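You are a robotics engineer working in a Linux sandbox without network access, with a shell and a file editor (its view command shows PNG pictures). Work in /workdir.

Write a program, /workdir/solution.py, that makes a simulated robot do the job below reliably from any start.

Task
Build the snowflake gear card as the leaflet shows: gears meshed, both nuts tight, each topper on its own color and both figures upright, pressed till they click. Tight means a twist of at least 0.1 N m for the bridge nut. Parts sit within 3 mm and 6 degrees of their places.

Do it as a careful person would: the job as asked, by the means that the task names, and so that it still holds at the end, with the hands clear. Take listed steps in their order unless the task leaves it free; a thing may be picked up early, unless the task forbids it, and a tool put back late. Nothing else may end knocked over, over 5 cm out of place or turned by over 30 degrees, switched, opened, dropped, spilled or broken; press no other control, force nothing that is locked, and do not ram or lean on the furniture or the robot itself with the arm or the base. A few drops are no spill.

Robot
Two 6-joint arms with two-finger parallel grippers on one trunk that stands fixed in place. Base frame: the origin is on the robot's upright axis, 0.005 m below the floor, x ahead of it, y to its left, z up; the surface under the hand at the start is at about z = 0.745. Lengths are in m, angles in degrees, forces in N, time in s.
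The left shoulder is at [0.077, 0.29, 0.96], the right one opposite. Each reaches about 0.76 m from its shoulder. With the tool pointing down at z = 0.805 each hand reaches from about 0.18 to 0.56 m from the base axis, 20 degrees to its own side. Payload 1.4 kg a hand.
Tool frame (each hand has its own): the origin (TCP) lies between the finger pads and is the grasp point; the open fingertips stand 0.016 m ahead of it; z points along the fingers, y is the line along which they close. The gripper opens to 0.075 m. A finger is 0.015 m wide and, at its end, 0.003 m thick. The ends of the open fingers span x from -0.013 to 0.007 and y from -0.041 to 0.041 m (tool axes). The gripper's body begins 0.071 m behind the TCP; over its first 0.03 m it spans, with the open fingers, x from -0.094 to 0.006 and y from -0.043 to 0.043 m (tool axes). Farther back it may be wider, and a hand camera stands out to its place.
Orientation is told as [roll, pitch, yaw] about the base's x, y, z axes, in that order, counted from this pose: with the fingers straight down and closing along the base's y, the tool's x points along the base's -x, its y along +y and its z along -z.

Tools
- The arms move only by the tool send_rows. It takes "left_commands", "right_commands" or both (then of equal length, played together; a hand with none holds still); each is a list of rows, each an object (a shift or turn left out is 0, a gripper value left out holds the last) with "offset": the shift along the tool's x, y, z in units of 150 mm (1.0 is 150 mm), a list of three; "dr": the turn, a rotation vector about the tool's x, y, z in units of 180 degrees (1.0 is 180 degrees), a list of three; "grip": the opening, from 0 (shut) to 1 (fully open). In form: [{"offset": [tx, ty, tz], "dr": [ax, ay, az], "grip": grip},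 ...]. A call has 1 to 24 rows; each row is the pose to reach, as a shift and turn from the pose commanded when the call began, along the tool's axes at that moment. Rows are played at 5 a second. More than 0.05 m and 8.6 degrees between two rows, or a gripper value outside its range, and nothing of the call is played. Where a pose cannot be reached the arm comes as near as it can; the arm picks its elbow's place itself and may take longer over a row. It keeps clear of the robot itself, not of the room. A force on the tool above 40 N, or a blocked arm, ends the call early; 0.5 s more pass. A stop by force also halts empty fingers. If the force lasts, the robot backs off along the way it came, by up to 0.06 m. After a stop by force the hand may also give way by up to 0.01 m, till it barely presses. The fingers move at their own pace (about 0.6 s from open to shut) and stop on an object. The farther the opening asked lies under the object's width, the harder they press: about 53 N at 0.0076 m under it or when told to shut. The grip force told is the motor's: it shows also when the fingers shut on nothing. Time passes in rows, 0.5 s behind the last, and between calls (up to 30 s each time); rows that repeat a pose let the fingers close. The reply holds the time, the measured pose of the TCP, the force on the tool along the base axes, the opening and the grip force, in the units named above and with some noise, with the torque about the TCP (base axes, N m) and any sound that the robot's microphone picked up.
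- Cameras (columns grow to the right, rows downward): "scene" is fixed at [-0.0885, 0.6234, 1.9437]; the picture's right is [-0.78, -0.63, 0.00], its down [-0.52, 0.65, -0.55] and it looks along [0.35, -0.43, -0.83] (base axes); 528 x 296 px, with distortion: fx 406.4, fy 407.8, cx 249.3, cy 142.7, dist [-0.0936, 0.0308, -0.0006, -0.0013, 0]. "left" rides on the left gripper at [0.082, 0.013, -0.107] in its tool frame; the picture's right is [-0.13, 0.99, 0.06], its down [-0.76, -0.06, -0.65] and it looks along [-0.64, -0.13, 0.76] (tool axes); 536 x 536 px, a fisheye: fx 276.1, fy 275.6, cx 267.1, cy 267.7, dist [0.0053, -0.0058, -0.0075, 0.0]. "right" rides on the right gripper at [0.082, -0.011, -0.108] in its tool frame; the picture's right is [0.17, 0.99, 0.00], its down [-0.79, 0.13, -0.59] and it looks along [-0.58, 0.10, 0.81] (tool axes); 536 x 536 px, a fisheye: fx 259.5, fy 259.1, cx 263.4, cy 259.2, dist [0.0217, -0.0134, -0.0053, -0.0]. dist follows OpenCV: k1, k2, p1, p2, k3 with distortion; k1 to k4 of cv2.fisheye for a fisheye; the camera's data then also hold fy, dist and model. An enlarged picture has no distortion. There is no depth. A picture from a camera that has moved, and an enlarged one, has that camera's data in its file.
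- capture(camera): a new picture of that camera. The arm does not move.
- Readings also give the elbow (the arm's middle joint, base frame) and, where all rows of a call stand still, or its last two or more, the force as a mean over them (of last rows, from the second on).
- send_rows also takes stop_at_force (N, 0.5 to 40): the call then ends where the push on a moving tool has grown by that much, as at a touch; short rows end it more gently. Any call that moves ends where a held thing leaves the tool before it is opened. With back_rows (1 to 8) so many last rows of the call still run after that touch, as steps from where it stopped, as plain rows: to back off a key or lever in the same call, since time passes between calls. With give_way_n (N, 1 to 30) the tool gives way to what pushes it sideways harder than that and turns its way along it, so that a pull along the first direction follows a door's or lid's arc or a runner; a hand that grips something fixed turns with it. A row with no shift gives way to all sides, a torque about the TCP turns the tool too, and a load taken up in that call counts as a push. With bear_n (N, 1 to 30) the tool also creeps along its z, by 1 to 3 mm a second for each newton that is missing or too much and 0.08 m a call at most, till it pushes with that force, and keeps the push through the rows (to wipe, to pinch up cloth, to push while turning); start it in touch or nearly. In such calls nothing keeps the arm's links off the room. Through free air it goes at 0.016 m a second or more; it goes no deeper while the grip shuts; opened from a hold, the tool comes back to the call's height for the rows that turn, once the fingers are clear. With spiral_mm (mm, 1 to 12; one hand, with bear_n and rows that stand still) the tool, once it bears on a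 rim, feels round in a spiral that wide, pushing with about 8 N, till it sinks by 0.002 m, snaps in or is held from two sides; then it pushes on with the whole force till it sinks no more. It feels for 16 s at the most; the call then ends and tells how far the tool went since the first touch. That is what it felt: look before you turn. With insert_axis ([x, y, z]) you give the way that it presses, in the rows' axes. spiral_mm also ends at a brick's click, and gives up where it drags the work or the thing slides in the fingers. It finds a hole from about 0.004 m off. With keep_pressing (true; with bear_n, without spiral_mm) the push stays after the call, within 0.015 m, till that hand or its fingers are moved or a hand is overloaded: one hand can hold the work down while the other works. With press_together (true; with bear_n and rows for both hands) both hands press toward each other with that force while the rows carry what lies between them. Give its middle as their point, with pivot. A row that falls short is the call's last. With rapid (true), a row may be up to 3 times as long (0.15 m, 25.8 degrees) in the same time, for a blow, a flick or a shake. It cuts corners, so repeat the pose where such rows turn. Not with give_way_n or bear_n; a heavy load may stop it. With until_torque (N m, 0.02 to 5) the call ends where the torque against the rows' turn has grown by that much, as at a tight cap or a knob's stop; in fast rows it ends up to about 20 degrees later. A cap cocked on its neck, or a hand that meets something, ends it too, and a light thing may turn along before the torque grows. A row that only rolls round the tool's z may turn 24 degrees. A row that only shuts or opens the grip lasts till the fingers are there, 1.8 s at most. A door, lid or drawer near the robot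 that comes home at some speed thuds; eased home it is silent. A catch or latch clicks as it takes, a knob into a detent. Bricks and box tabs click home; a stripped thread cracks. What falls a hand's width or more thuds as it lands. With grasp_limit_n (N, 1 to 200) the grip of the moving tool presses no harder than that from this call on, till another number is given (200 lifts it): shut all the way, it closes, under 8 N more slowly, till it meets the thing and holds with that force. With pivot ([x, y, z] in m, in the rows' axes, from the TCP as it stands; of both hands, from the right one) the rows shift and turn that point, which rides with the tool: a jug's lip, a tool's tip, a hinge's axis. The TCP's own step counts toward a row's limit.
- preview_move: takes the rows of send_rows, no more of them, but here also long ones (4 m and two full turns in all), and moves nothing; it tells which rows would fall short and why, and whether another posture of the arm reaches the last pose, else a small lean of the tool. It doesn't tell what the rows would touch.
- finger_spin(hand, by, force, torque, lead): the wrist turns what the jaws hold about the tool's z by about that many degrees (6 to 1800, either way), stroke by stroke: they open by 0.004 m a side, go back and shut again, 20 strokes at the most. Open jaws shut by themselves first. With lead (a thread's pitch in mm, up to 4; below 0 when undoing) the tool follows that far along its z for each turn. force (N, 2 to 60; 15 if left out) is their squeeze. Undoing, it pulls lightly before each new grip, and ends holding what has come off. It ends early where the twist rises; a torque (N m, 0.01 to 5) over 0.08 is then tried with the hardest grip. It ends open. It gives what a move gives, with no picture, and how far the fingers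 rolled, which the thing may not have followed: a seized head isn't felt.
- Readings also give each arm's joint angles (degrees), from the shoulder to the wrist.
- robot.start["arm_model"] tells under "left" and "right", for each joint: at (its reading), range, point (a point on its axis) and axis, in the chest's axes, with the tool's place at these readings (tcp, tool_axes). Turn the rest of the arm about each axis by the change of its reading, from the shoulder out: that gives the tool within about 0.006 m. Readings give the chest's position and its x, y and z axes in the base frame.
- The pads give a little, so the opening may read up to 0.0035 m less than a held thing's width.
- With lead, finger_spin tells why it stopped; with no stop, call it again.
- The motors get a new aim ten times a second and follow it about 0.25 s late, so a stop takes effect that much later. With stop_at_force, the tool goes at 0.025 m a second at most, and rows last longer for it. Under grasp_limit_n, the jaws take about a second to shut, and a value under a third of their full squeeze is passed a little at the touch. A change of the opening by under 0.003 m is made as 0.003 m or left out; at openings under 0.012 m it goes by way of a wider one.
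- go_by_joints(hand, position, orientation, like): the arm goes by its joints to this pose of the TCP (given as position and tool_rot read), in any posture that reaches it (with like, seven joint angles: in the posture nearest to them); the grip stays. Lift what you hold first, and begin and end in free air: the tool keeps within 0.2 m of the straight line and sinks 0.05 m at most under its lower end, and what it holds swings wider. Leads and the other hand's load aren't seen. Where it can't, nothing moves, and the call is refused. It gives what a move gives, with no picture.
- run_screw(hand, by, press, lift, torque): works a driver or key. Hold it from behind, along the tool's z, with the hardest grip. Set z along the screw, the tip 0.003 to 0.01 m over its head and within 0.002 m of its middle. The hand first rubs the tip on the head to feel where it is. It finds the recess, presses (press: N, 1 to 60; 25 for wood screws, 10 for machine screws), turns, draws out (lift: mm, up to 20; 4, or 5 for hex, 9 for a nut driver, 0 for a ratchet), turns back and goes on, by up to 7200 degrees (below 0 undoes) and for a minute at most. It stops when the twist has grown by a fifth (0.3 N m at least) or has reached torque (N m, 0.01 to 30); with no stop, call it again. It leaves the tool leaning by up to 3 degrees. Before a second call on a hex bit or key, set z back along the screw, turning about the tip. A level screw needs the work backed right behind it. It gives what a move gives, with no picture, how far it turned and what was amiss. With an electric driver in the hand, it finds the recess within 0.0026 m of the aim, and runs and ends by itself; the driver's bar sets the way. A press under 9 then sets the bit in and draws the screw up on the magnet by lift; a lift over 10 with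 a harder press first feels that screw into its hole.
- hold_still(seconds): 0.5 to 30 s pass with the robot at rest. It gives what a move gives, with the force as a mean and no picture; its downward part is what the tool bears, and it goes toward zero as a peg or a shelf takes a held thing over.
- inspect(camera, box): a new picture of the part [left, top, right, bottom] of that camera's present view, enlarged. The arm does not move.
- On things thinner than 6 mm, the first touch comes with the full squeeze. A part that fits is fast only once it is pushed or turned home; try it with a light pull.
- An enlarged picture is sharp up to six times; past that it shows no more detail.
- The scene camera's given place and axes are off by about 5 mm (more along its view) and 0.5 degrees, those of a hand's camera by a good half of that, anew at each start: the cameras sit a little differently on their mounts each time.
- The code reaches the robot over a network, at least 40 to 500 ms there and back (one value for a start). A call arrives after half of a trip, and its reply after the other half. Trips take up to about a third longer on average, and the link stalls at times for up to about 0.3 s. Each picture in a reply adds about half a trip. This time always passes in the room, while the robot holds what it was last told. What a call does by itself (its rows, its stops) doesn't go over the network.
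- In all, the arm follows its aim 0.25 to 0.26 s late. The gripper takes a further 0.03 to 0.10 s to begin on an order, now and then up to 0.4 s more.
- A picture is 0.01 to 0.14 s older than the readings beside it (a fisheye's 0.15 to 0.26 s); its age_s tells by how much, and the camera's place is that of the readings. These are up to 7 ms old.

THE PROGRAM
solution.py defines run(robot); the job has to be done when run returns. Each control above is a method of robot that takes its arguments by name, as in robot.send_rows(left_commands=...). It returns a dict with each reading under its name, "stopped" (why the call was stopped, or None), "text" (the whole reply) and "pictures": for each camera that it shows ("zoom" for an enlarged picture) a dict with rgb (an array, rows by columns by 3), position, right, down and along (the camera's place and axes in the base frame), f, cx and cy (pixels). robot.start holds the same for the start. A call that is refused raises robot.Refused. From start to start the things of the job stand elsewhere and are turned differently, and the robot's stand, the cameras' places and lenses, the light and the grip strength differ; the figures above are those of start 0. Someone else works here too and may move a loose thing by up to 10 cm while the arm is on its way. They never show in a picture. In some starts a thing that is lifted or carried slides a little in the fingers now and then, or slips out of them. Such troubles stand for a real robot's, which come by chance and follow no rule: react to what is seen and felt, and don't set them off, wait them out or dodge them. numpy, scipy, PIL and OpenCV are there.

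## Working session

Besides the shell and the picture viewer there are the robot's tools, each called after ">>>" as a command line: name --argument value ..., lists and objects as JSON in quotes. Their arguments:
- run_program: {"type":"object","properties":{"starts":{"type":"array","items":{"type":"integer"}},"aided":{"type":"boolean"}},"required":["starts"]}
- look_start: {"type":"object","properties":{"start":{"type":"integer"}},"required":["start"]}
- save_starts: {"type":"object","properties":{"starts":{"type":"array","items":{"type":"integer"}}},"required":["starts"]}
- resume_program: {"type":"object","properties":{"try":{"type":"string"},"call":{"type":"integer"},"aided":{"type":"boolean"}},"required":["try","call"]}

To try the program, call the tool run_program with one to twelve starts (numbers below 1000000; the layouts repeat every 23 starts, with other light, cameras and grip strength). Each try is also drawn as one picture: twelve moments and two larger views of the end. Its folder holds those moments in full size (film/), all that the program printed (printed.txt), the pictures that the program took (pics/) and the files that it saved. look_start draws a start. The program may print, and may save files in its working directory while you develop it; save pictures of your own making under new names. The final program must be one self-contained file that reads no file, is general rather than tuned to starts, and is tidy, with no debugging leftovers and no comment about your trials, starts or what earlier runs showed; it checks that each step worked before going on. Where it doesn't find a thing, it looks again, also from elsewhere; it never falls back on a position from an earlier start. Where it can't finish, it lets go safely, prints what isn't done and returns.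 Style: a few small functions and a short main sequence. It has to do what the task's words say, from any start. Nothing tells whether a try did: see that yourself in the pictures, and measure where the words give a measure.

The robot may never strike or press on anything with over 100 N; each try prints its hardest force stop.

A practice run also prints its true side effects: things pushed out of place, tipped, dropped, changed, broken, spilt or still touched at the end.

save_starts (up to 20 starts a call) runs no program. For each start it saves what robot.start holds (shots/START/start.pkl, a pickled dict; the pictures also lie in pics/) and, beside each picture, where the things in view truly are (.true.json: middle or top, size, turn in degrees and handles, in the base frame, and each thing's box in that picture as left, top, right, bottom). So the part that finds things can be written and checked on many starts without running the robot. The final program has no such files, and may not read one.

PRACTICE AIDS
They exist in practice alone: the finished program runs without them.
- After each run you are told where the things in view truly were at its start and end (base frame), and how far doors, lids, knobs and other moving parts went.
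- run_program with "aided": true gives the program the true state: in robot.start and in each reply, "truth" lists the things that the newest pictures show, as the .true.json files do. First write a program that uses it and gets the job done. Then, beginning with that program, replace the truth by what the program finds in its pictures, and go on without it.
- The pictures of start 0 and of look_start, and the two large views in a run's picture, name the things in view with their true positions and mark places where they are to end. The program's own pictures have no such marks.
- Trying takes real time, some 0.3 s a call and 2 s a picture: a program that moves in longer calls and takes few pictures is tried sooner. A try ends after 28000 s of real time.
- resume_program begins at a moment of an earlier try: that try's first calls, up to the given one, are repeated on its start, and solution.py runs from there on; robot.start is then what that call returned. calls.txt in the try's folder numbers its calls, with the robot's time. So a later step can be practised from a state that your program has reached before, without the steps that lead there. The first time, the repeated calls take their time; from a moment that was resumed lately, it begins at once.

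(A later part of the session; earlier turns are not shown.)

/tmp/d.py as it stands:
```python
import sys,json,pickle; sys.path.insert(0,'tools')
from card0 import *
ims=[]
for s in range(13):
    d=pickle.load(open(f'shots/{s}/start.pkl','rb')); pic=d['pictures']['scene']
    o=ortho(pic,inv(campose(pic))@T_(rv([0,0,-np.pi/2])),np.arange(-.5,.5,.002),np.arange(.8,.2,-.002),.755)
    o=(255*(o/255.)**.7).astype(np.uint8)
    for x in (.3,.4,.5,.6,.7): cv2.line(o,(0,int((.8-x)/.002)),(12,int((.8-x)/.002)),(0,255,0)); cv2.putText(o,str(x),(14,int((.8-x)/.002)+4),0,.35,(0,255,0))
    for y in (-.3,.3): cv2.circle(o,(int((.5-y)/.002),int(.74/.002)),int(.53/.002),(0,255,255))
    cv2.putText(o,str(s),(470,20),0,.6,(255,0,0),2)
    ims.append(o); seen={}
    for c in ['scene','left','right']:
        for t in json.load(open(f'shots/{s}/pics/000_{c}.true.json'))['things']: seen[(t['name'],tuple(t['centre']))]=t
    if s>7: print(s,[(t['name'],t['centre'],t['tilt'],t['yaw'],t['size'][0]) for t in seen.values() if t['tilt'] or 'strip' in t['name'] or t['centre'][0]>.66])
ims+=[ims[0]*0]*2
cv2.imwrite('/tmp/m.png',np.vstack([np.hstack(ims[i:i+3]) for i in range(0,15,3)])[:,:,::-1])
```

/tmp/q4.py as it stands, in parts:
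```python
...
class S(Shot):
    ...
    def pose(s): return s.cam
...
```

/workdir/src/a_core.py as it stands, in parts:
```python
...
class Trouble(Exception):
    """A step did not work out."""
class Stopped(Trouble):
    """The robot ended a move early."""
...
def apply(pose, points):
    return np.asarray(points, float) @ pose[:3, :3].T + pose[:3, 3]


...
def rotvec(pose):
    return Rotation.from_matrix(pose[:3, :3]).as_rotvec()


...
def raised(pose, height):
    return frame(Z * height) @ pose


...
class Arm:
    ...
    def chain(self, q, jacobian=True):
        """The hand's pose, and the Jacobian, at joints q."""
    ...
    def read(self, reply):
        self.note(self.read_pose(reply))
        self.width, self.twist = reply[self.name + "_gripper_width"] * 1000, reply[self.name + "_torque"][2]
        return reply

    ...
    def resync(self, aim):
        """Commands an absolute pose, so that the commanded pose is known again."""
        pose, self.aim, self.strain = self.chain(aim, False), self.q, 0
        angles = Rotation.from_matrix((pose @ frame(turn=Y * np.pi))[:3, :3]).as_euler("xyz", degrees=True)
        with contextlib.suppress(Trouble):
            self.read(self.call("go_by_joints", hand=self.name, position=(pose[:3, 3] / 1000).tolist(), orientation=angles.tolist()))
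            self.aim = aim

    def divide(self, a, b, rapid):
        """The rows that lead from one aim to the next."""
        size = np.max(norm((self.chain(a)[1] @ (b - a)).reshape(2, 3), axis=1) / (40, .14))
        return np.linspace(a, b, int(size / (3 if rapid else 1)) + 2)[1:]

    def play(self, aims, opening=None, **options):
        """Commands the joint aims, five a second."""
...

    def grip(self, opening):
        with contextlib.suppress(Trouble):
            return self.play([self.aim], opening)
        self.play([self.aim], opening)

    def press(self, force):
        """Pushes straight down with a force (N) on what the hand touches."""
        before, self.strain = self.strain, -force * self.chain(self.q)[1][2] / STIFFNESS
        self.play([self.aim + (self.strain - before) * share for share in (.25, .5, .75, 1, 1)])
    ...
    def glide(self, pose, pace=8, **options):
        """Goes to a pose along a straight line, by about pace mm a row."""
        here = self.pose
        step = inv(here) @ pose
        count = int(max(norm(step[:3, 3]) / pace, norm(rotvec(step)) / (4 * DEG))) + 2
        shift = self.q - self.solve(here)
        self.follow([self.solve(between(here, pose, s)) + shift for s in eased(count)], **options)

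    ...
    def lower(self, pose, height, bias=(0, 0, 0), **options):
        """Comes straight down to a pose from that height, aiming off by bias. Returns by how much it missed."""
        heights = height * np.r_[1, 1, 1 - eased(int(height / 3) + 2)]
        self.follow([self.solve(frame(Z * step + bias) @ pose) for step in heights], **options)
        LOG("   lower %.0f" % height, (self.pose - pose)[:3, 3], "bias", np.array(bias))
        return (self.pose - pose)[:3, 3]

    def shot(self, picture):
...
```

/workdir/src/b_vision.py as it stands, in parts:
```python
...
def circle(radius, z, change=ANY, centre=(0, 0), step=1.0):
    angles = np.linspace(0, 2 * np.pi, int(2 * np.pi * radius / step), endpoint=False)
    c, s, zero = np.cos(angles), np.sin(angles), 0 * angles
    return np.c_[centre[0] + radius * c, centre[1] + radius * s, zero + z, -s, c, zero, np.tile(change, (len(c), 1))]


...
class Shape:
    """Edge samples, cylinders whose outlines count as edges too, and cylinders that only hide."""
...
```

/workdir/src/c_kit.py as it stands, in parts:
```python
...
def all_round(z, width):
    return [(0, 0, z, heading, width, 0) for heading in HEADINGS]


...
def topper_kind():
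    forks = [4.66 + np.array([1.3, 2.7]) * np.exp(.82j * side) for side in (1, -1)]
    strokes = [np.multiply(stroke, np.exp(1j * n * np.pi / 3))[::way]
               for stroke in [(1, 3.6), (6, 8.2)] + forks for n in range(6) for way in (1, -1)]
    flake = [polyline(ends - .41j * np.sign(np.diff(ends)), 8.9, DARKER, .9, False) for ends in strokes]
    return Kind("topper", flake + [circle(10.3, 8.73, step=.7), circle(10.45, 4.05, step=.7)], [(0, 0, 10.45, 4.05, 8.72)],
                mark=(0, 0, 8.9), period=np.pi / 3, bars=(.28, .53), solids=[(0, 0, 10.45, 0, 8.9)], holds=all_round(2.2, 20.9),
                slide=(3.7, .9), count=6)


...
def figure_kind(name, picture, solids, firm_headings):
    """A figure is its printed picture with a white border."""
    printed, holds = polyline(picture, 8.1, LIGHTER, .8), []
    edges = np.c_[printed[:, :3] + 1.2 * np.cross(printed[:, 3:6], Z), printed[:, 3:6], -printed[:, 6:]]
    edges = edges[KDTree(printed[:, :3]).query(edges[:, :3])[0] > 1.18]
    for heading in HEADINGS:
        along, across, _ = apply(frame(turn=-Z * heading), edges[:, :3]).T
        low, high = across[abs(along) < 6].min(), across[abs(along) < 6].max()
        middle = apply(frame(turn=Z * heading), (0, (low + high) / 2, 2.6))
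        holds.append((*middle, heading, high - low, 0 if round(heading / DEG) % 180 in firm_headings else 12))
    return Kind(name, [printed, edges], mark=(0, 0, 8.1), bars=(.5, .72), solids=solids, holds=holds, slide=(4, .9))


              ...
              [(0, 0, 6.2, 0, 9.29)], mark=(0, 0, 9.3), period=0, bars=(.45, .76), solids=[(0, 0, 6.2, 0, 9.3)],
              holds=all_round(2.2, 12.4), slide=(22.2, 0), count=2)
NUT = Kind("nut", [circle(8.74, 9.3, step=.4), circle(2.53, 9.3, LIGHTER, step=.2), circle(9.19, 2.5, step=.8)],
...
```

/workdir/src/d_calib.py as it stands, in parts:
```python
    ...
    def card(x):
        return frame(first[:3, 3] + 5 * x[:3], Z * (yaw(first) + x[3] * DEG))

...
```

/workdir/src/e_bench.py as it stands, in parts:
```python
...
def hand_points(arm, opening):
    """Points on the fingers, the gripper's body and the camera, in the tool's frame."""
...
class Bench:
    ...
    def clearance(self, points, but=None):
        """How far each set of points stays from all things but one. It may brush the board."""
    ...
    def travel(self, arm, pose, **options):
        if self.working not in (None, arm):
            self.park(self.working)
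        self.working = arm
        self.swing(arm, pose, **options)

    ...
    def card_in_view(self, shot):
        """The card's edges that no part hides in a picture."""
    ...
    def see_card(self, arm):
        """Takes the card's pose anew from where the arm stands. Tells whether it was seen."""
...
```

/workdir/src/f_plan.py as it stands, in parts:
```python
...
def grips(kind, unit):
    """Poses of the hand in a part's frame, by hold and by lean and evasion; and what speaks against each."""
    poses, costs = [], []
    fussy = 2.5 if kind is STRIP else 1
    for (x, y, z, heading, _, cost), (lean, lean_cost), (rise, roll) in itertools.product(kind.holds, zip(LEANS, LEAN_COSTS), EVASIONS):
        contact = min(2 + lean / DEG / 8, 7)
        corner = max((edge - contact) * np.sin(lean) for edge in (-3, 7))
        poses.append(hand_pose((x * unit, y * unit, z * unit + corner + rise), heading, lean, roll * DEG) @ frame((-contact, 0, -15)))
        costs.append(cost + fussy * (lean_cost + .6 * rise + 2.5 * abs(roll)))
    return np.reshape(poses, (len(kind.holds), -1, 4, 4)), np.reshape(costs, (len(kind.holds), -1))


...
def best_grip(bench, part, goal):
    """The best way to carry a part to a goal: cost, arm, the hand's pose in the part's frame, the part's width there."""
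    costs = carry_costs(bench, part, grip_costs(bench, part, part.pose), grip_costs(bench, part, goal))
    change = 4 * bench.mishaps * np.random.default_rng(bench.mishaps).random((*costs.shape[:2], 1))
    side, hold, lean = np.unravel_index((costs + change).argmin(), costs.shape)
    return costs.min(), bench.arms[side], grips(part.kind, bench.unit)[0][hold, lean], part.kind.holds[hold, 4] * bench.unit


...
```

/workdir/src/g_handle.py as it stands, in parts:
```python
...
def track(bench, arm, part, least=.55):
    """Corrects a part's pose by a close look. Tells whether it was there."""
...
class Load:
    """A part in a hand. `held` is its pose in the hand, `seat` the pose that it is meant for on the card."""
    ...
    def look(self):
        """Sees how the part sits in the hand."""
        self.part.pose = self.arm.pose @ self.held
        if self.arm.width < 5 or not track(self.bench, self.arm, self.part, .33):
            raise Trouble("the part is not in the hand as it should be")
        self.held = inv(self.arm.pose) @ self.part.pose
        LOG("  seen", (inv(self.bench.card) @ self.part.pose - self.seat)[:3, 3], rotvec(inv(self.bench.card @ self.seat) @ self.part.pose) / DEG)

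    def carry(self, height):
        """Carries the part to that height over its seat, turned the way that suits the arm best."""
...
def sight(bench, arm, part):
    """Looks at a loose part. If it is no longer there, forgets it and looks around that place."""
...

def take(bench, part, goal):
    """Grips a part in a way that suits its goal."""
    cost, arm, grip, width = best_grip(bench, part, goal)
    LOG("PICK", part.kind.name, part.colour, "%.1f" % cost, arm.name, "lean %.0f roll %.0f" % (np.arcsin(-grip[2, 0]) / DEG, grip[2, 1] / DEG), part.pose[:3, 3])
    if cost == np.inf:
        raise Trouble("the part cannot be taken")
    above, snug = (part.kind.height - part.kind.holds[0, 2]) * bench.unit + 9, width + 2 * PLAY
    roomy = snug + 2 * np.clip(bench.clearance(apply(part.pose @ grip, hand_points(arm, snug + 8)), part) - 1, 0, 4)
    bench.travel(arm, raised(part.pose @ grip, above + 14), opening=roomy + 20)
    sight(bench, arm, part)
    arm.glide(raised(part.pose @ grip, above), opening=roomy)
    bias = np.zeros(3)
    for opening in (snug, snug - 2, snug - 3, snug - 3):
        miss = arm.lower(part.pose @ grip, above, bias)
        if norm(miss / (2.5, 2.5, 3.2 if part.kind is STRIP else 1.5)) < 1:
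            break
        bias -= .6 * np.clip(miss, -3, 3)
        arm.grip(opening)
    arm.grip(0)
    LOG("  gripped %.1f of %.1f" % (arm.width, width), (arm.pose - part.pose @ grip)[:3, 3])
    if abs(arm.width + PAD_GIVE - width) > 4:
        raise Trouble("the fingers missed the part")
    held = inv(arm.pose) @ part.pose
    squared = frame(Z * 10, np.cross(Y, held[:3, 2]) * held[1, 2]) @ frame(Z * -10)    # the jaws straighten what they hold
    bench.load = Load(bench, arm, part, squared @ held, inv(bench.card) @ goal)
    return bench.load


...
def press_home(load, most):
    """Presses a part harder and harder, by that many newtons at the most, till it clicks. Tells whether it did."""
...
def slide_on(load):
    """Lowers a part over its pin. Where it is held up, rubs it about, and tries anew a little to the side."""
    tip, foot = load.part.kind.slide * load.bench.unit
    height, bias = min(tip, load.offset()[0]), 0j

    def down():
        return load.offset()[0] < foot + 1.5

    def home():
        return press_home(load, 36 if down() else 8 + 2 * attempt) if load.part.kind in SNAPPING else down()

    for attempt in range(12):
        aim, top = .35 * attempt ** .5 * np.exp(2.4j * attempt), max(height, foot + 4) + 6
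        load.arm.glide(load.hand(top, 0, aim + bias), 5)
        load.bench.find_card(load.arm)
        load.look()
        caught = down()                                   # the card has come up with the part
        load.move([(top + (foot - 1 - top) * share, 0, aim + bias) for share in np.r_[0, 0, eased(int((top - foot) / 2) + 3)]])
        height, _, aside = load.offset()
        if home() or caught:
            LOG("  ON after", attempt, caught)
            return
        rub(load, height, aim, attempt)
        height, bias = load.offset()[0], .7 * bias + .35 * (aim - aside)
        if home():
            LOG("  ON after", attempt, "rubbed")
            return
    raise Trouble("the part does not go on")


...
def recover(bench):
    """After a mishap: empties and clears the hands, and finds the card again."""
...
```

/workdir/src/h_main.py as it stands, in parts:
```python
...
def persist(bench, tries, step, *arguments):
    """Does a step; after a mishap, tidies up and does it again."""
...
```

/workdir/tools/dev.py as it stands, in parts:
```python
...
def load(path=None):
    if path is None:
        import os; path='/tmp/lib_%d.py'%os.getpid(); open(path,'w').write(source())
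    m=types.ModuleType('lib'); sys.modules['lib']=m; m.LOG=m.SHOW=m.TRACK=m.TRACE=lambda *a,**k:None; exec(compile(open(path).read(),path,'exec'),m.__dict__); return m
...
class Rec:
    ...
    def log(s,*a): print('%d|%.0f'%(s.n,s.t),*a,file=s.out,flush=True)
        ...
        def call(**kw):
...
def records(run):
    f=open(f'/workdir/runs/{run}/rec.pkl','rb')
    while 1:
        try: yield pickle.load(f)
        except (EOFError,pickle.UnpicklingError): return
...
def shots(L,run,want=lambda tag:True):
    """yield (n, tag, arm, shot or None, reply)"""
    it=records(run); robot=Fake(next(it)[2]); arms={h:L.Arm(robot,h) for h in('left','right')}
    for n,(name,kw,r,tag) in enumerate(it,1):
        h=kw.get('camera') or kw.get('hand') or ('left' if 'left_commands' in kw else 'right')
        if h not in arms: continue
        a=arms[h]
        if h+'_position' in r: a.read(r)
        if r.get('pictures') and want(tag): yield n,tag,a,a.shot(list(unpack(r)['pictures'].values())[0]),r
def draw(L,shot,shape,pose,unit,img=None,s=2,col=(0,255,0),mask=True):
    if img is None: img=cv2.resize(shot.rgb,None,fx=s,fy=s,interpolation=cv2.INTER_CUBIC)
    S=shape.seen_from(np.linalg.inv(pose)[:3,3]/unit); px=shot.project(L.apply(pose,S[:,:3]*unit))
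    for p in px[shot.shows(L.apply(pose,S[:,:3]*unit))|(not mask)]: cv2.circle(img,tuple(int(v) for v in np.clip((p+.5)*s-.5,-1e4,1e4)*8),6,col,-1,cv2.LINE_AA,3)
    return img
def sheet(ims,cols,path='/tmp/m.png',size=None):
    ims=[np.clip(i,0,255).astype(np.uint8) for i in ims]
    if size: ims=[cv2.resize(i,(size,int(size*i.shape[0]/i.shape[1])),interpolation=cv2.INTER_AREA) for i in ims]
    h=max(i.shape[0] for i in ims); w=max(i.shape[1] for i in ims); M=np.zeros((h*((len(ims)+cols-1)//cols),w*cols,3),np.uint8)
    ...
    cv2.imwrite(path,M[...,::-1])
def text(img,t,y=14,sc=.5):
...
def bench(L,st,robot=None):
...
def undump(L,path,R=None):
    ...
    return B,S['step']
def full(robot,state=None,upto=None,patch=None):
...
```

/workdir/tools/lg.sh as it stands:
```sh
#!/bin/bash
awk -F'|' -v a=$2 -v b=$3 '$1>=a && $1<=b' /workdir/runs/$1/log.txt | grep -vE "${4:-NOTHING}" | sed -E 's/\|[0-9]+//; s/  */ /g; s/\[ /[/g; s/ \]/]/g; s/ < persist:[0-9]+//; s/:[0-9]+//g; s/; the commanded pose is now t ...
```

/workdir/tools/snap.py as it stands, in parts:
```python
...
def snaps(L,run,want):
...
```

View /tmp/m.png

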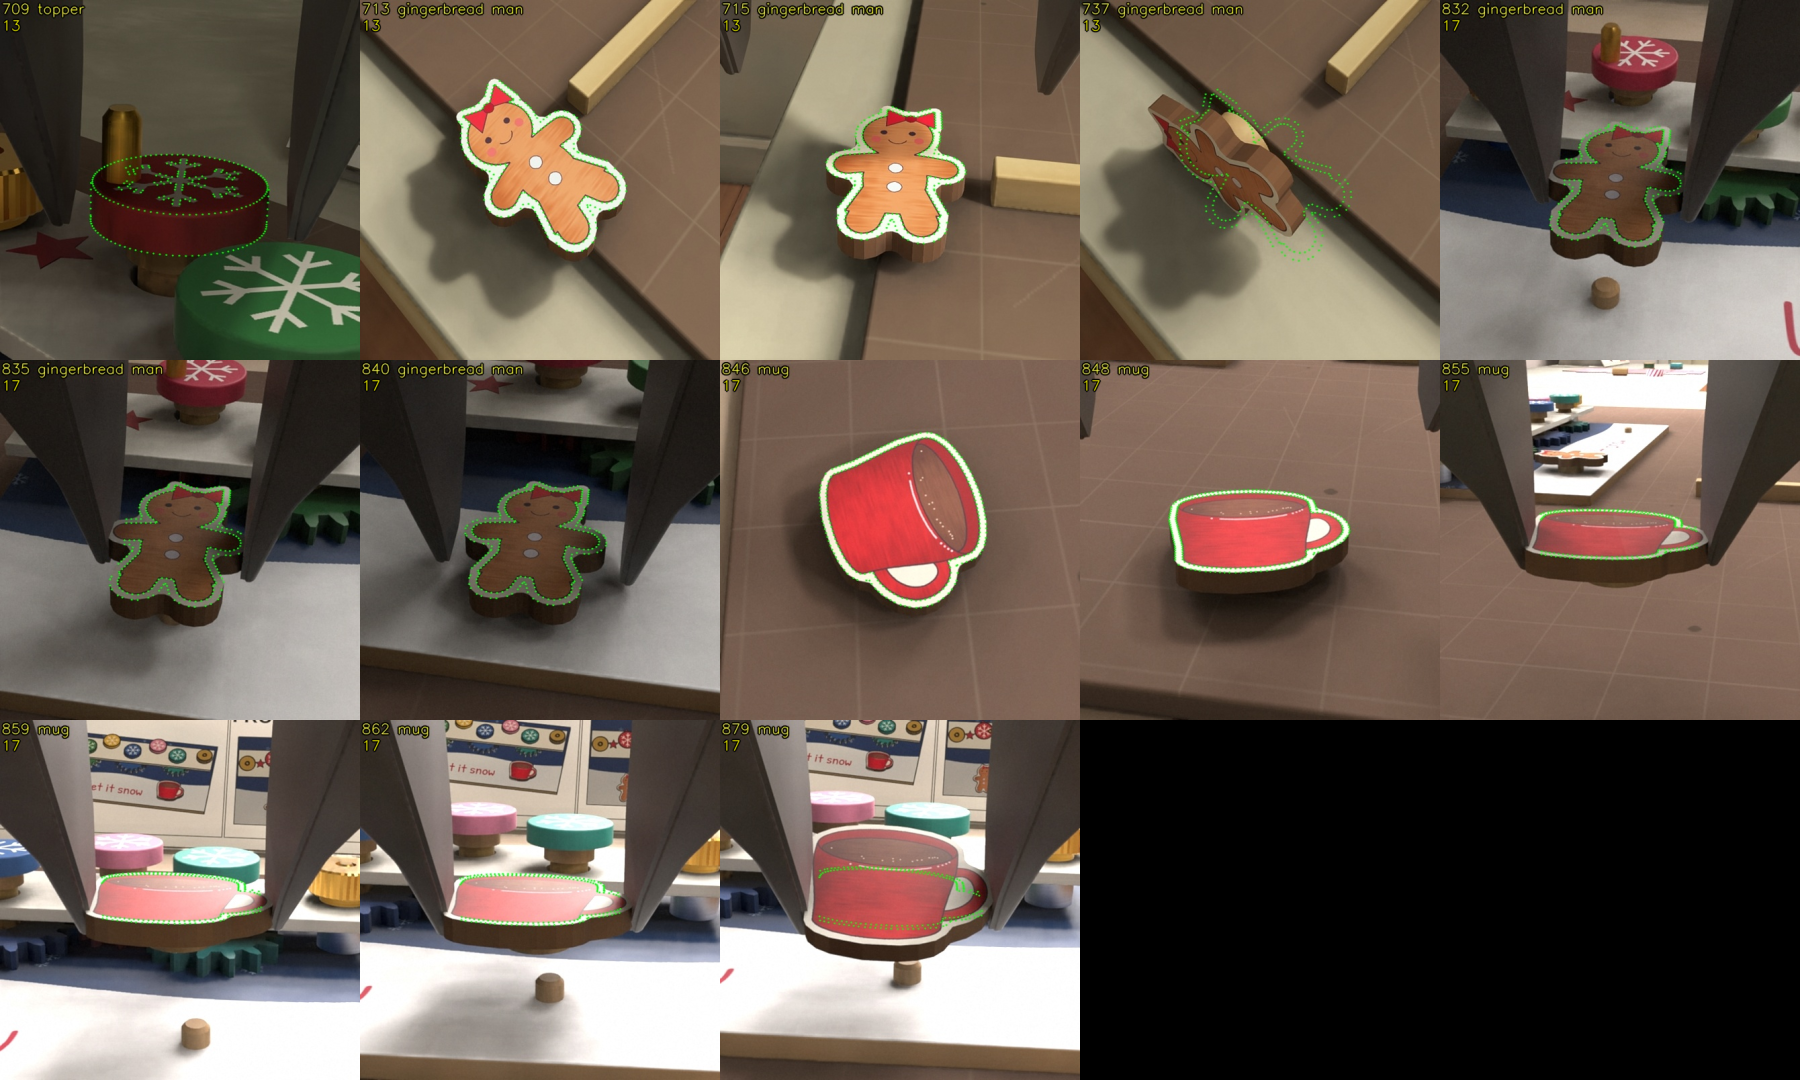

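```bash
cd /workdir && python - <<'E'
import sys; sys.path.insert(0,'tools')
from dev import *
for n,(name,kw,r,tag) in enumerate(records('034_start13')):
    if 716<=n<=725 and 'right_position' in r: print(n,name,np.array(r['right_position'])*1000,r['right_tool_rot'],r['right_wrist_force'],r['right_gripper_width'],r['right_grip_force'])
L=load(); B,_=undump(L,'runs/034_start13/state_711.pkl'); print(B.board[0][:3,3],B.card[:3,3],B.board[1]); p=[p for p in B.loose if p.kind is L.MAN][0]; print((np.linalg.inv(B.board[0])@p.pose)[:3,3])
E
tools/lg.sh 034_start17 886 1080 "press|card|track|lower"; grep -h "PICK \(mug\|ginger\)\|FREE" runs/034_start1[4-9]/log.txt runs/034_start2*/log.txt | grep -A1 "PICK mug" | grep -v "^--" | sed 's/  */ /g' | cut -d' ' -f2- | paste - - | cut -c1-150
```

```text
716 send_rows [ 264.5 -135.3  773.9] [2.1, -22.7, 93.3] [0.9, 0.1, 2.6] 0.0437 0.1
717 send_rows [ 265.2 -134.2  761. ] [2.2, -23.1, 93.6] [-1.2, -0.5, 7.3] 0.0437 0.1
718 send_rows [ 266.3 -133.9  761. ] [1.9, -23.1, 93.7] [-2.6, -1.5, 5.9] 0.0397 0.0
719 send_rows [ 263.4 -133.7  757. ] [2.5, -23.0, 93.4] [1.0, -0.1, 2.0] 0.0397 0.0
720 send_rows [ 263.3 -133.9  756.2] [2.5, -23.1, 93.4] [0.1, 0.6, 1.9] 0.0366 0.0
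721 send_rows [ 264.1 -133.5  757.6] [2.4, -23.1, 93.5] [0.1, -0.1, 2.0] 0.0366 0.2
722 send_rows [ 265.7 -125.1  765.4] [2.2, -25.3, 93.1] [-0.4, 0.1, 2.8] 0.0102 51.0
723 go_by_joints [ 265.7 -125.1  765.4] [2.2, -25.3, 93.1] [-0.4, 0.1, 3.4] 0.0102 51.0
724 go_by_joints [ 265.9 -124.9  765.5] [2.2, -25.4, 93.0] [-1.4, -0.3, 1.2] 0.0102 51.2
725 send_rows [ 266.  -124.9  765.5] [2.2, -25.4, 93.0] [-0.4, 0.8, 0.5] 0.0102 51.3
[477.72 -17.8  742.09] [483.58 -18.19 746.62] [(np.float64(-1.25), np.float64(-42.5), 0, -20, 0, np.float64(338.75), np.float64(175.0)), (np.float64(-102.875), np.float64(-163.25), 1, -20, 9, 4.3, 35), (np.float64(100.375), np.float64(-163.25), 1, -20, 9, 4.3, 35)]
[ 104.52 -210.64    1.28]
896 WAY mug 7.4 inf
896 PICK mug None 7.4 left lean 40 roll 0 [535.04 208.61 743.62]
901 gripped 38.8 of 42.3 [-0.27 0.53 0.11]
903 seen [-360. 60.94 23.1] [-0.01 0.1 -17.1]
903 carry 5.7
906 seen [0.35 3.28 25.06] [0.64 0.53 -0.72]
909 seen [-0.51 3.81 10.43] [0.79 0.56 1.15]
910 at [0.02 0.3 2.47] 0.0
917 at [0.5 -0.26 -1.58] -0.09
926 TROUBLE 1 look < slide_on < fit_part the part is not in the hand as it should be
927 carry 0.3
943 WAY mug 8.1 inf
943 PICK mug None 8.1 left lean 40 roll 0 [535.56 206.69 743.25]
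948 gripped 39.1 of 42.3 [-0.13 0.77 -0.48]
950 seen [-356.82 63.37 22.09] [0.27 -0.04 -22.05]
950 carry 46.6
954 seen [-1.6 3.94 29.26] [0.53 0.44 0.12]
957 seen [0.14 4.63 16.15] [0.97 -0.32 0.68]
958 at [0.57 -0.1 3.31] 0.05
961 at [2.22 1.52 3.47] -0.05
966 seen [-0.16 -0.84 10.41] [3.15 1.24 0.31]
967 at [1.59 -1.42 2.52] 0.03
974 at [3.93 1.2 0.01] -0.05
983 TROUBLE 2 look < slide_on < fit_part the part is not in the hand as it should be
984 carry 0.4
1000 WAY mug 8.5 inf
1000 PICK mug None 8.5 left lean 45 roll 0 [537.1 207.92 743.59]
1007 gripped 38.9 of 42.3 [-0.76 0.4 -0.03]
1009 seen [-358.81 64.42 22.19] [-0.28 0.42 -19.39]
1009 carry 4.5
1012 seen [-0.88 3.4 24.73] [0.39 0.43 0.18]
1015 seen [-0.27 4.64 11.01] [0.53 0.15 0.64]
1016 at [-0.82 0.19 2.11] 0.02
1023 at [1.81 -0.13 -0.98] -0.04
1032 TROUBLE 3 look < slide_on < fit_part the part is not in the hand as it should be
1033 carry 0.5
1049 WAY mug 8.8 inf
1049 PICK mug None 8.8 left lean 35 roll 0 [534.13 208.91 743.67]
1058 gripped 39.3 of 42.9 [-0.17 -0.26 -0.04]
1060 seen [-355.85 61.41 19.11] [0.33 -0.01 0.14]
1060 carry 1.2
1063 seen [-0.99 0.88 29.71] [0.19 0.64 0.23]
1066 seen [-0.52 0.63 13.94] [0.46 0.1 0.12]
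1067 at [0.6 0.52 4.06] 0.02
1068 TEXT heard: snap
1069 ON after 0 False
1072 FREE True [2.82 0.63 -0.74] [0.38 0.3 0.08]
1080 END
PICK mug None 2.6 left lean -5 roll 0 [267.87 350.48 746.17]	FREE True [ 0.12 -0.16 -0.09] [ 0.05 0.08 -0.09]
PICK mug None 7.9 left lean 40 roll 0 [375.06 325.51 745.69]	FREE True [ 0.48 1.32 -0.11] [-0.3 0.15 0.23]
PICK mug None 3.2 right lean 25 roll 0 [357.46 165.83 740.68]	FREE True [ 0.21 -0.99 0.74] [-0.05 -0.01 0.23]
PICK mug None 8.1 left lean 40 roll 0 [394.64 266.37 744.79]	PICK mug None 7.4 left lean 40 roll 0 [535.04 208.61 743.62]
PICK mug None 8.1 left lean 40 roll 0 [535.56 206.69 743.25]	PICK mug None 8.5 left lean 45 roll 0 [537.1 207.92 743.59]
PICK mug None 8.8 left lean 35 roll 0 [534.13 208.91 743.67]	FREE True [ 2.82 0.63 -0.74] [0.38 0.3 0.08]
PICK mug None 0.9 left lean 10 roll 0 [349.76 290.48 744.19]	FREE True [ 0.81 -0.5 0.26] [ 0. 0.15 -0.05]
PICK mug None 0.9 left lean 10 roll 0 [447.45 232.97 742.13]	PICK mug None 0.7 right lean 10 roll 0 [409.08 -17.17 745.34]
FREE True [-0.09 -0.39 0.32] [-0. -0.06 0.1 ]	PICK mug None 1.2 left lean 15 roll 0 [355.97 441.63 756.84]
FREE True [-0.04 -0.48 0.49] [-0.14 0.06 -0.02]	PICK mug None 3.4 left lean 30 roll 0 [389.25 331.22 755.29]
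FREE True [ 0.59 -0.53 0.51] [ 0.22 -0.02 0.21]	PICK mug None 3.8 left lean 25 roll 0 [341.89 265.35 742.52]
FREE True [ 0.93 -0.52 0.27] [ 0.05 0.02 -0.23]	
```

```bash
cd /workdir && tools/lg.sh 034_start17 856 863; tools/lg.sh 034_start17 1061 1072; time python tools/snap.py 034_start17 && cat > /tmp/q11.py <<'E'
import sys; sys.path.insert(0,'/workdir/tools')
from snap import *
L=load(); from lib import *
ims=[]
for s,B,arm,part in snaps(L,sys.argv[1],lambda s:s['what']=='card' and s['n'] in eval(sys.argv[2])):
    shot=arm.look(); arm.look=lambda:shot; E=B.card_in_view(shot); B.see_card(arm); del arm.look
    im=draw(L,shot,E,inv(shot.pose)@B.card,B.unit,s=3); im=draw(L,shot,Shape([circle(2.65,4,ANY,p,.7) for p in PEGS]),inv(shot.pose)@B.card,B.unit,im,s=3,col=(255,0,255),mask=False)
    ims.append(text(im[::-1,::-1][300:1300],s['n'],30,1))
sheet(ims,2,size=950)
E
python /tmp/q11.py 034_start17 "[858,861,1065,1071,1072]"
```

```text
858 card 0.97 1 [0.75 -2.49 -0.29] tilt 0.7
859 track 0.95 6 [0.69 0.05 -0.24] [0.06 -0. 0.01] tilt 0.2
859 seen [-3.17 5.55 23.06] [0.42 0.69 0.76]
861 card 0.93 1 [-0.2 -0.6 0.6] tilt 0.8
862 track 0.86 6 [0.6 -0.02 -0.2] [0.12 0.1 0.11] tilt 0.3
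862 seen [-1.44 2.69 12.62] [0.33 0.42 0.25]
863 at [0.08 0.14 2.34] 0.0
1062 card 0.99 1 [0.18 1.28 -2.47] tilt 0.4
1063 track 0.97 6 [0.17 -0.35 -0.23] [0.17 0.1 0.03] tilt 0.5
1063 seen [-0.99 0.88 29.71] [0.19 0.64 0.23]
1065 card 0.99 1 [0.01 0.12 -0.28] tilt 0.3
1066 track 0.99 6 [-0.01 0.03 0.05] [0.03 -0.01 0.01] tilt 0.6
1066 seen [-0.52 0.63 13.94] [0.46 0.1 0.12]
1067 at [0.6 0.52 4.06] 0.02
1068 TEXT heard: snap
1068 press 8 True
1069 ON after 0 False
1071 track 0.87 6 [0.04 0.27 0.38] [-0.18 0.43 0.06] tilt 0.2
1072 card 0.98 1 [-2.41 -0.55 0.54] tilt 0.4
1072 FREE True [2.82 0.63 -0.74] [0.38 0.3 0.08]
The card is built.
034_start17 265
real	1m7.728s
user	1m25.708s
sys	0m1.031s
```

View /tmp/m.png

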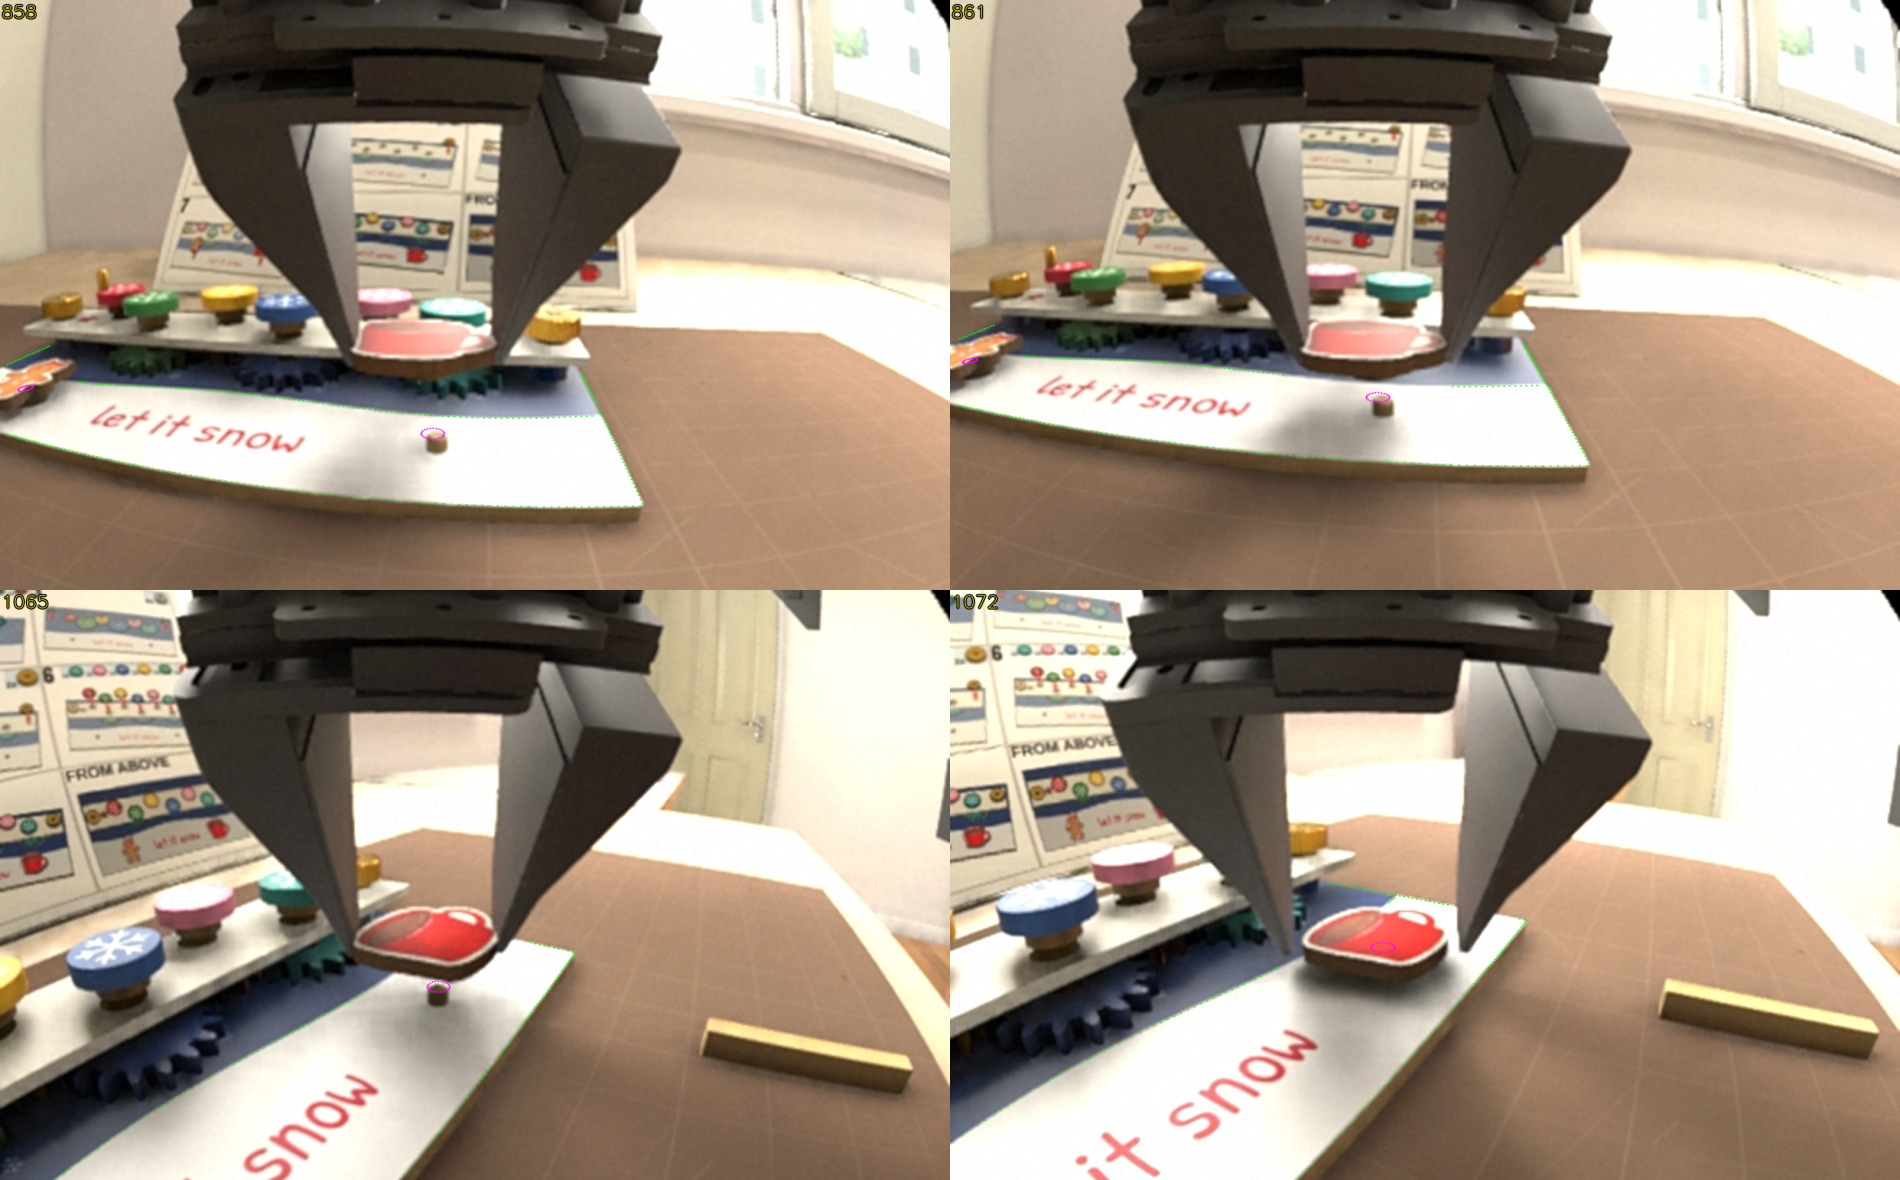

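```bash
cd /workdir && cat > /tmp/e5.py <<'E'
import sys; sys.path.insert(0,'/workdir/tools'); from ed import *
sub(F,'fussy = 2.5 if kind is STRIP else 1','fussy = 2.5 if kind in (STRIP, MAN, MUG) else 1')
sub(G,'press_home(load, 36 if down() else 8 + 2 * attempt)','press_home(load, min(36, 8 + attempt * (7 if down() else 2)))')
sub(G,'''        if home() or caught:''','''        if home() or caught and load.part.kind not in SNAPPING:''')
sub(C,'holds=all_round(2.2, 20.9)','holds=all_round(2.8, 20.9)')
sub(C,'(0, (low + high) / 2, 2.6)','(0, (low + high) / 2, 2.9)')
sub(C,'holds=all_round(2.2, 12.4)','holds=all_round(2.6, 12.4)')
sub(A,'''    def grip(self, opening):
        with contextlib.suppress(Trouble):
            return self.play([self.aim], opening)
        self.play([self.aim], opening)
''','''    def grip(self, opening):
        try:
            self.play([self.aim], opening)
        except Trouble as trouble:
            if "force" in str(trouble) and opening < self.width:
                raise
            self.play([self.aim], opening)
''')
sub(A,'''aiming off by bias. Returns by how much it missed."""''','''aiming off by bias."""''')
sub(A,'''        return (self.pose - pose)[:3, 3]
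''','')
cut(G,'def take(bench','    LOG("  gripped','''def straddle(bench, arm, part, grip, width):
    """Brings the open fingers down round a part; narrows them where they land on a neighbour."""
    height, snug, bias = (part.kind.height - part.kind.holds[0, 2]) * bench.unit + 9, width + 2 * PLAY, np.zeros(3)
    roomy = snug + 2 * np.clip(bench.clearance(apply(part.pose @ grip, hand_points(arm, snug + 8)), part) - 1, 0, 4)
    bench.travel(arm, raised(part.pose @ grip, height + 14), opening=roomy + 20)
    sight(bench, arm, part)
    arm.glide(raised(part.pose @ grip, height), opening=roomy)
    for opening in (snug, snug - 2, snug - 3, snug - 3):
        arm.lower(part.pose @ grip, height, bias)
        if not track(bench, arm, part, .4) or norm(rotvec(inv(arm.pose) @ part.pose @ grip)) > 12 * DEG:
            raise Trouble("the part has moved")
        miss = (arm.pose - part.pose @ grip)[:3, 3]
        if norm(miss / (2.5, 2.5, 3.2 if part.kind is STRIP else 1.5)) < 1:
            return
        if miss[2] > 1.2:
            arm.grip(opening)
        bias, height = bias - .6 * np.clip(miss, -3, 3), max(5, miss[2] + 3)


def take(bench, part, goal):
    """Grips a part in a way that suits its goal."""
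    cost, arm, grip, width = best_grip(bench, part, goal)
    LOG("PICK", part.kind.name, part.colour, "%.1f" % cost, arm.name, "lean %.0f roll %.0f" % (np.arcsin(-grip[2, 0]) / DEG, grip[2, 1] / DEG), part.pose[:3, 3])
    if cost == np.inf:
        raise Trouble("the part cannot be taken")
    straddle(bench, arm, part, grip, width)
    arm.grip(0)
''')
E
python /tmp/e5.py; sed -i 's/>6300/>10000/' tools/dev.py; cat > solution.py <<'E'
import sys; sys.path.insert(0,'/workdir/tools')
from dev import *
def patch(L,R,B):
    rng=np.random.default_rng(R.st); carry=L.Load.carry; done=set(); persist=L.persist
    def drop_carry(load,height):
        key=(load.part.kind.name,load.part.colour,len(B.built))
        if key in done or rng.random()>(.45 if load.part.kind in L.GEARS else .75): done.add(key); return carry(load,height)
        done.add(key); arm=load.arm; play=arm.play
        def bad(aims,opening=None,**o):
            del arm.play; k=int(rng.integers(1,min(len(aims)-1,20))); w=arm.width
            aims=[s for a,b in zip([arm.aim]+aims,aims) for s in arm.divide(a,b,False)][:k+2]; origin=L.inv(arm.chain(arm.aim,False))
            rows=[{"offset":(s[:3,3]/150).tolist(),"dr":(L.rotvec(s)/np.pi).tolist(),"grip":(w+8)/75*(i>=k-1)} for i,s in enumerate(origin@arm.chain(a,False) for a in aims)]
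            r=arm.read(arm.call('send_rows',**{arm.name+'_commands':rows})); arm.partner.read(r); R.log('DROP',key,(L.inv(B.card)@arm.pose@load.held)[:3,3])
            for a in (arm.partner,arm): a.resync(a.q)
            arm.grip(0); raise L.Stopped('dropped')
        arm.play=bad
        try: return carry(load,height)
        finally: arm.__dict__.pop('play',None)
    L.Load.carry=drop_carry
    def P(bench,tries,step,*a):
        try: return persist(bench,tries,(lambda *a:None) if step is L.tighten else step,*a)
        except (L.Trouble,LookupError) as e:
            R.log('GIVEN UP',e); print('given up',e); L.recover(bench)
            if a and a[0] in (L.SPACER,L.STRIP): raise
    L.persist=P
def run(robot): full(robot,patch=patch)
E
python tools/mock.py 0.03 13 | cut -c1-200
```

```text
The card is built.
13 {'t': 1445.500000000128, 'n': 575, 'h': 7.0, 'tw': 0, 'w': np.float64(43.076884313625)} ['the part has moved', 'the part is not where it', 'a held thing left', 'the part is not where it', 'the part
```

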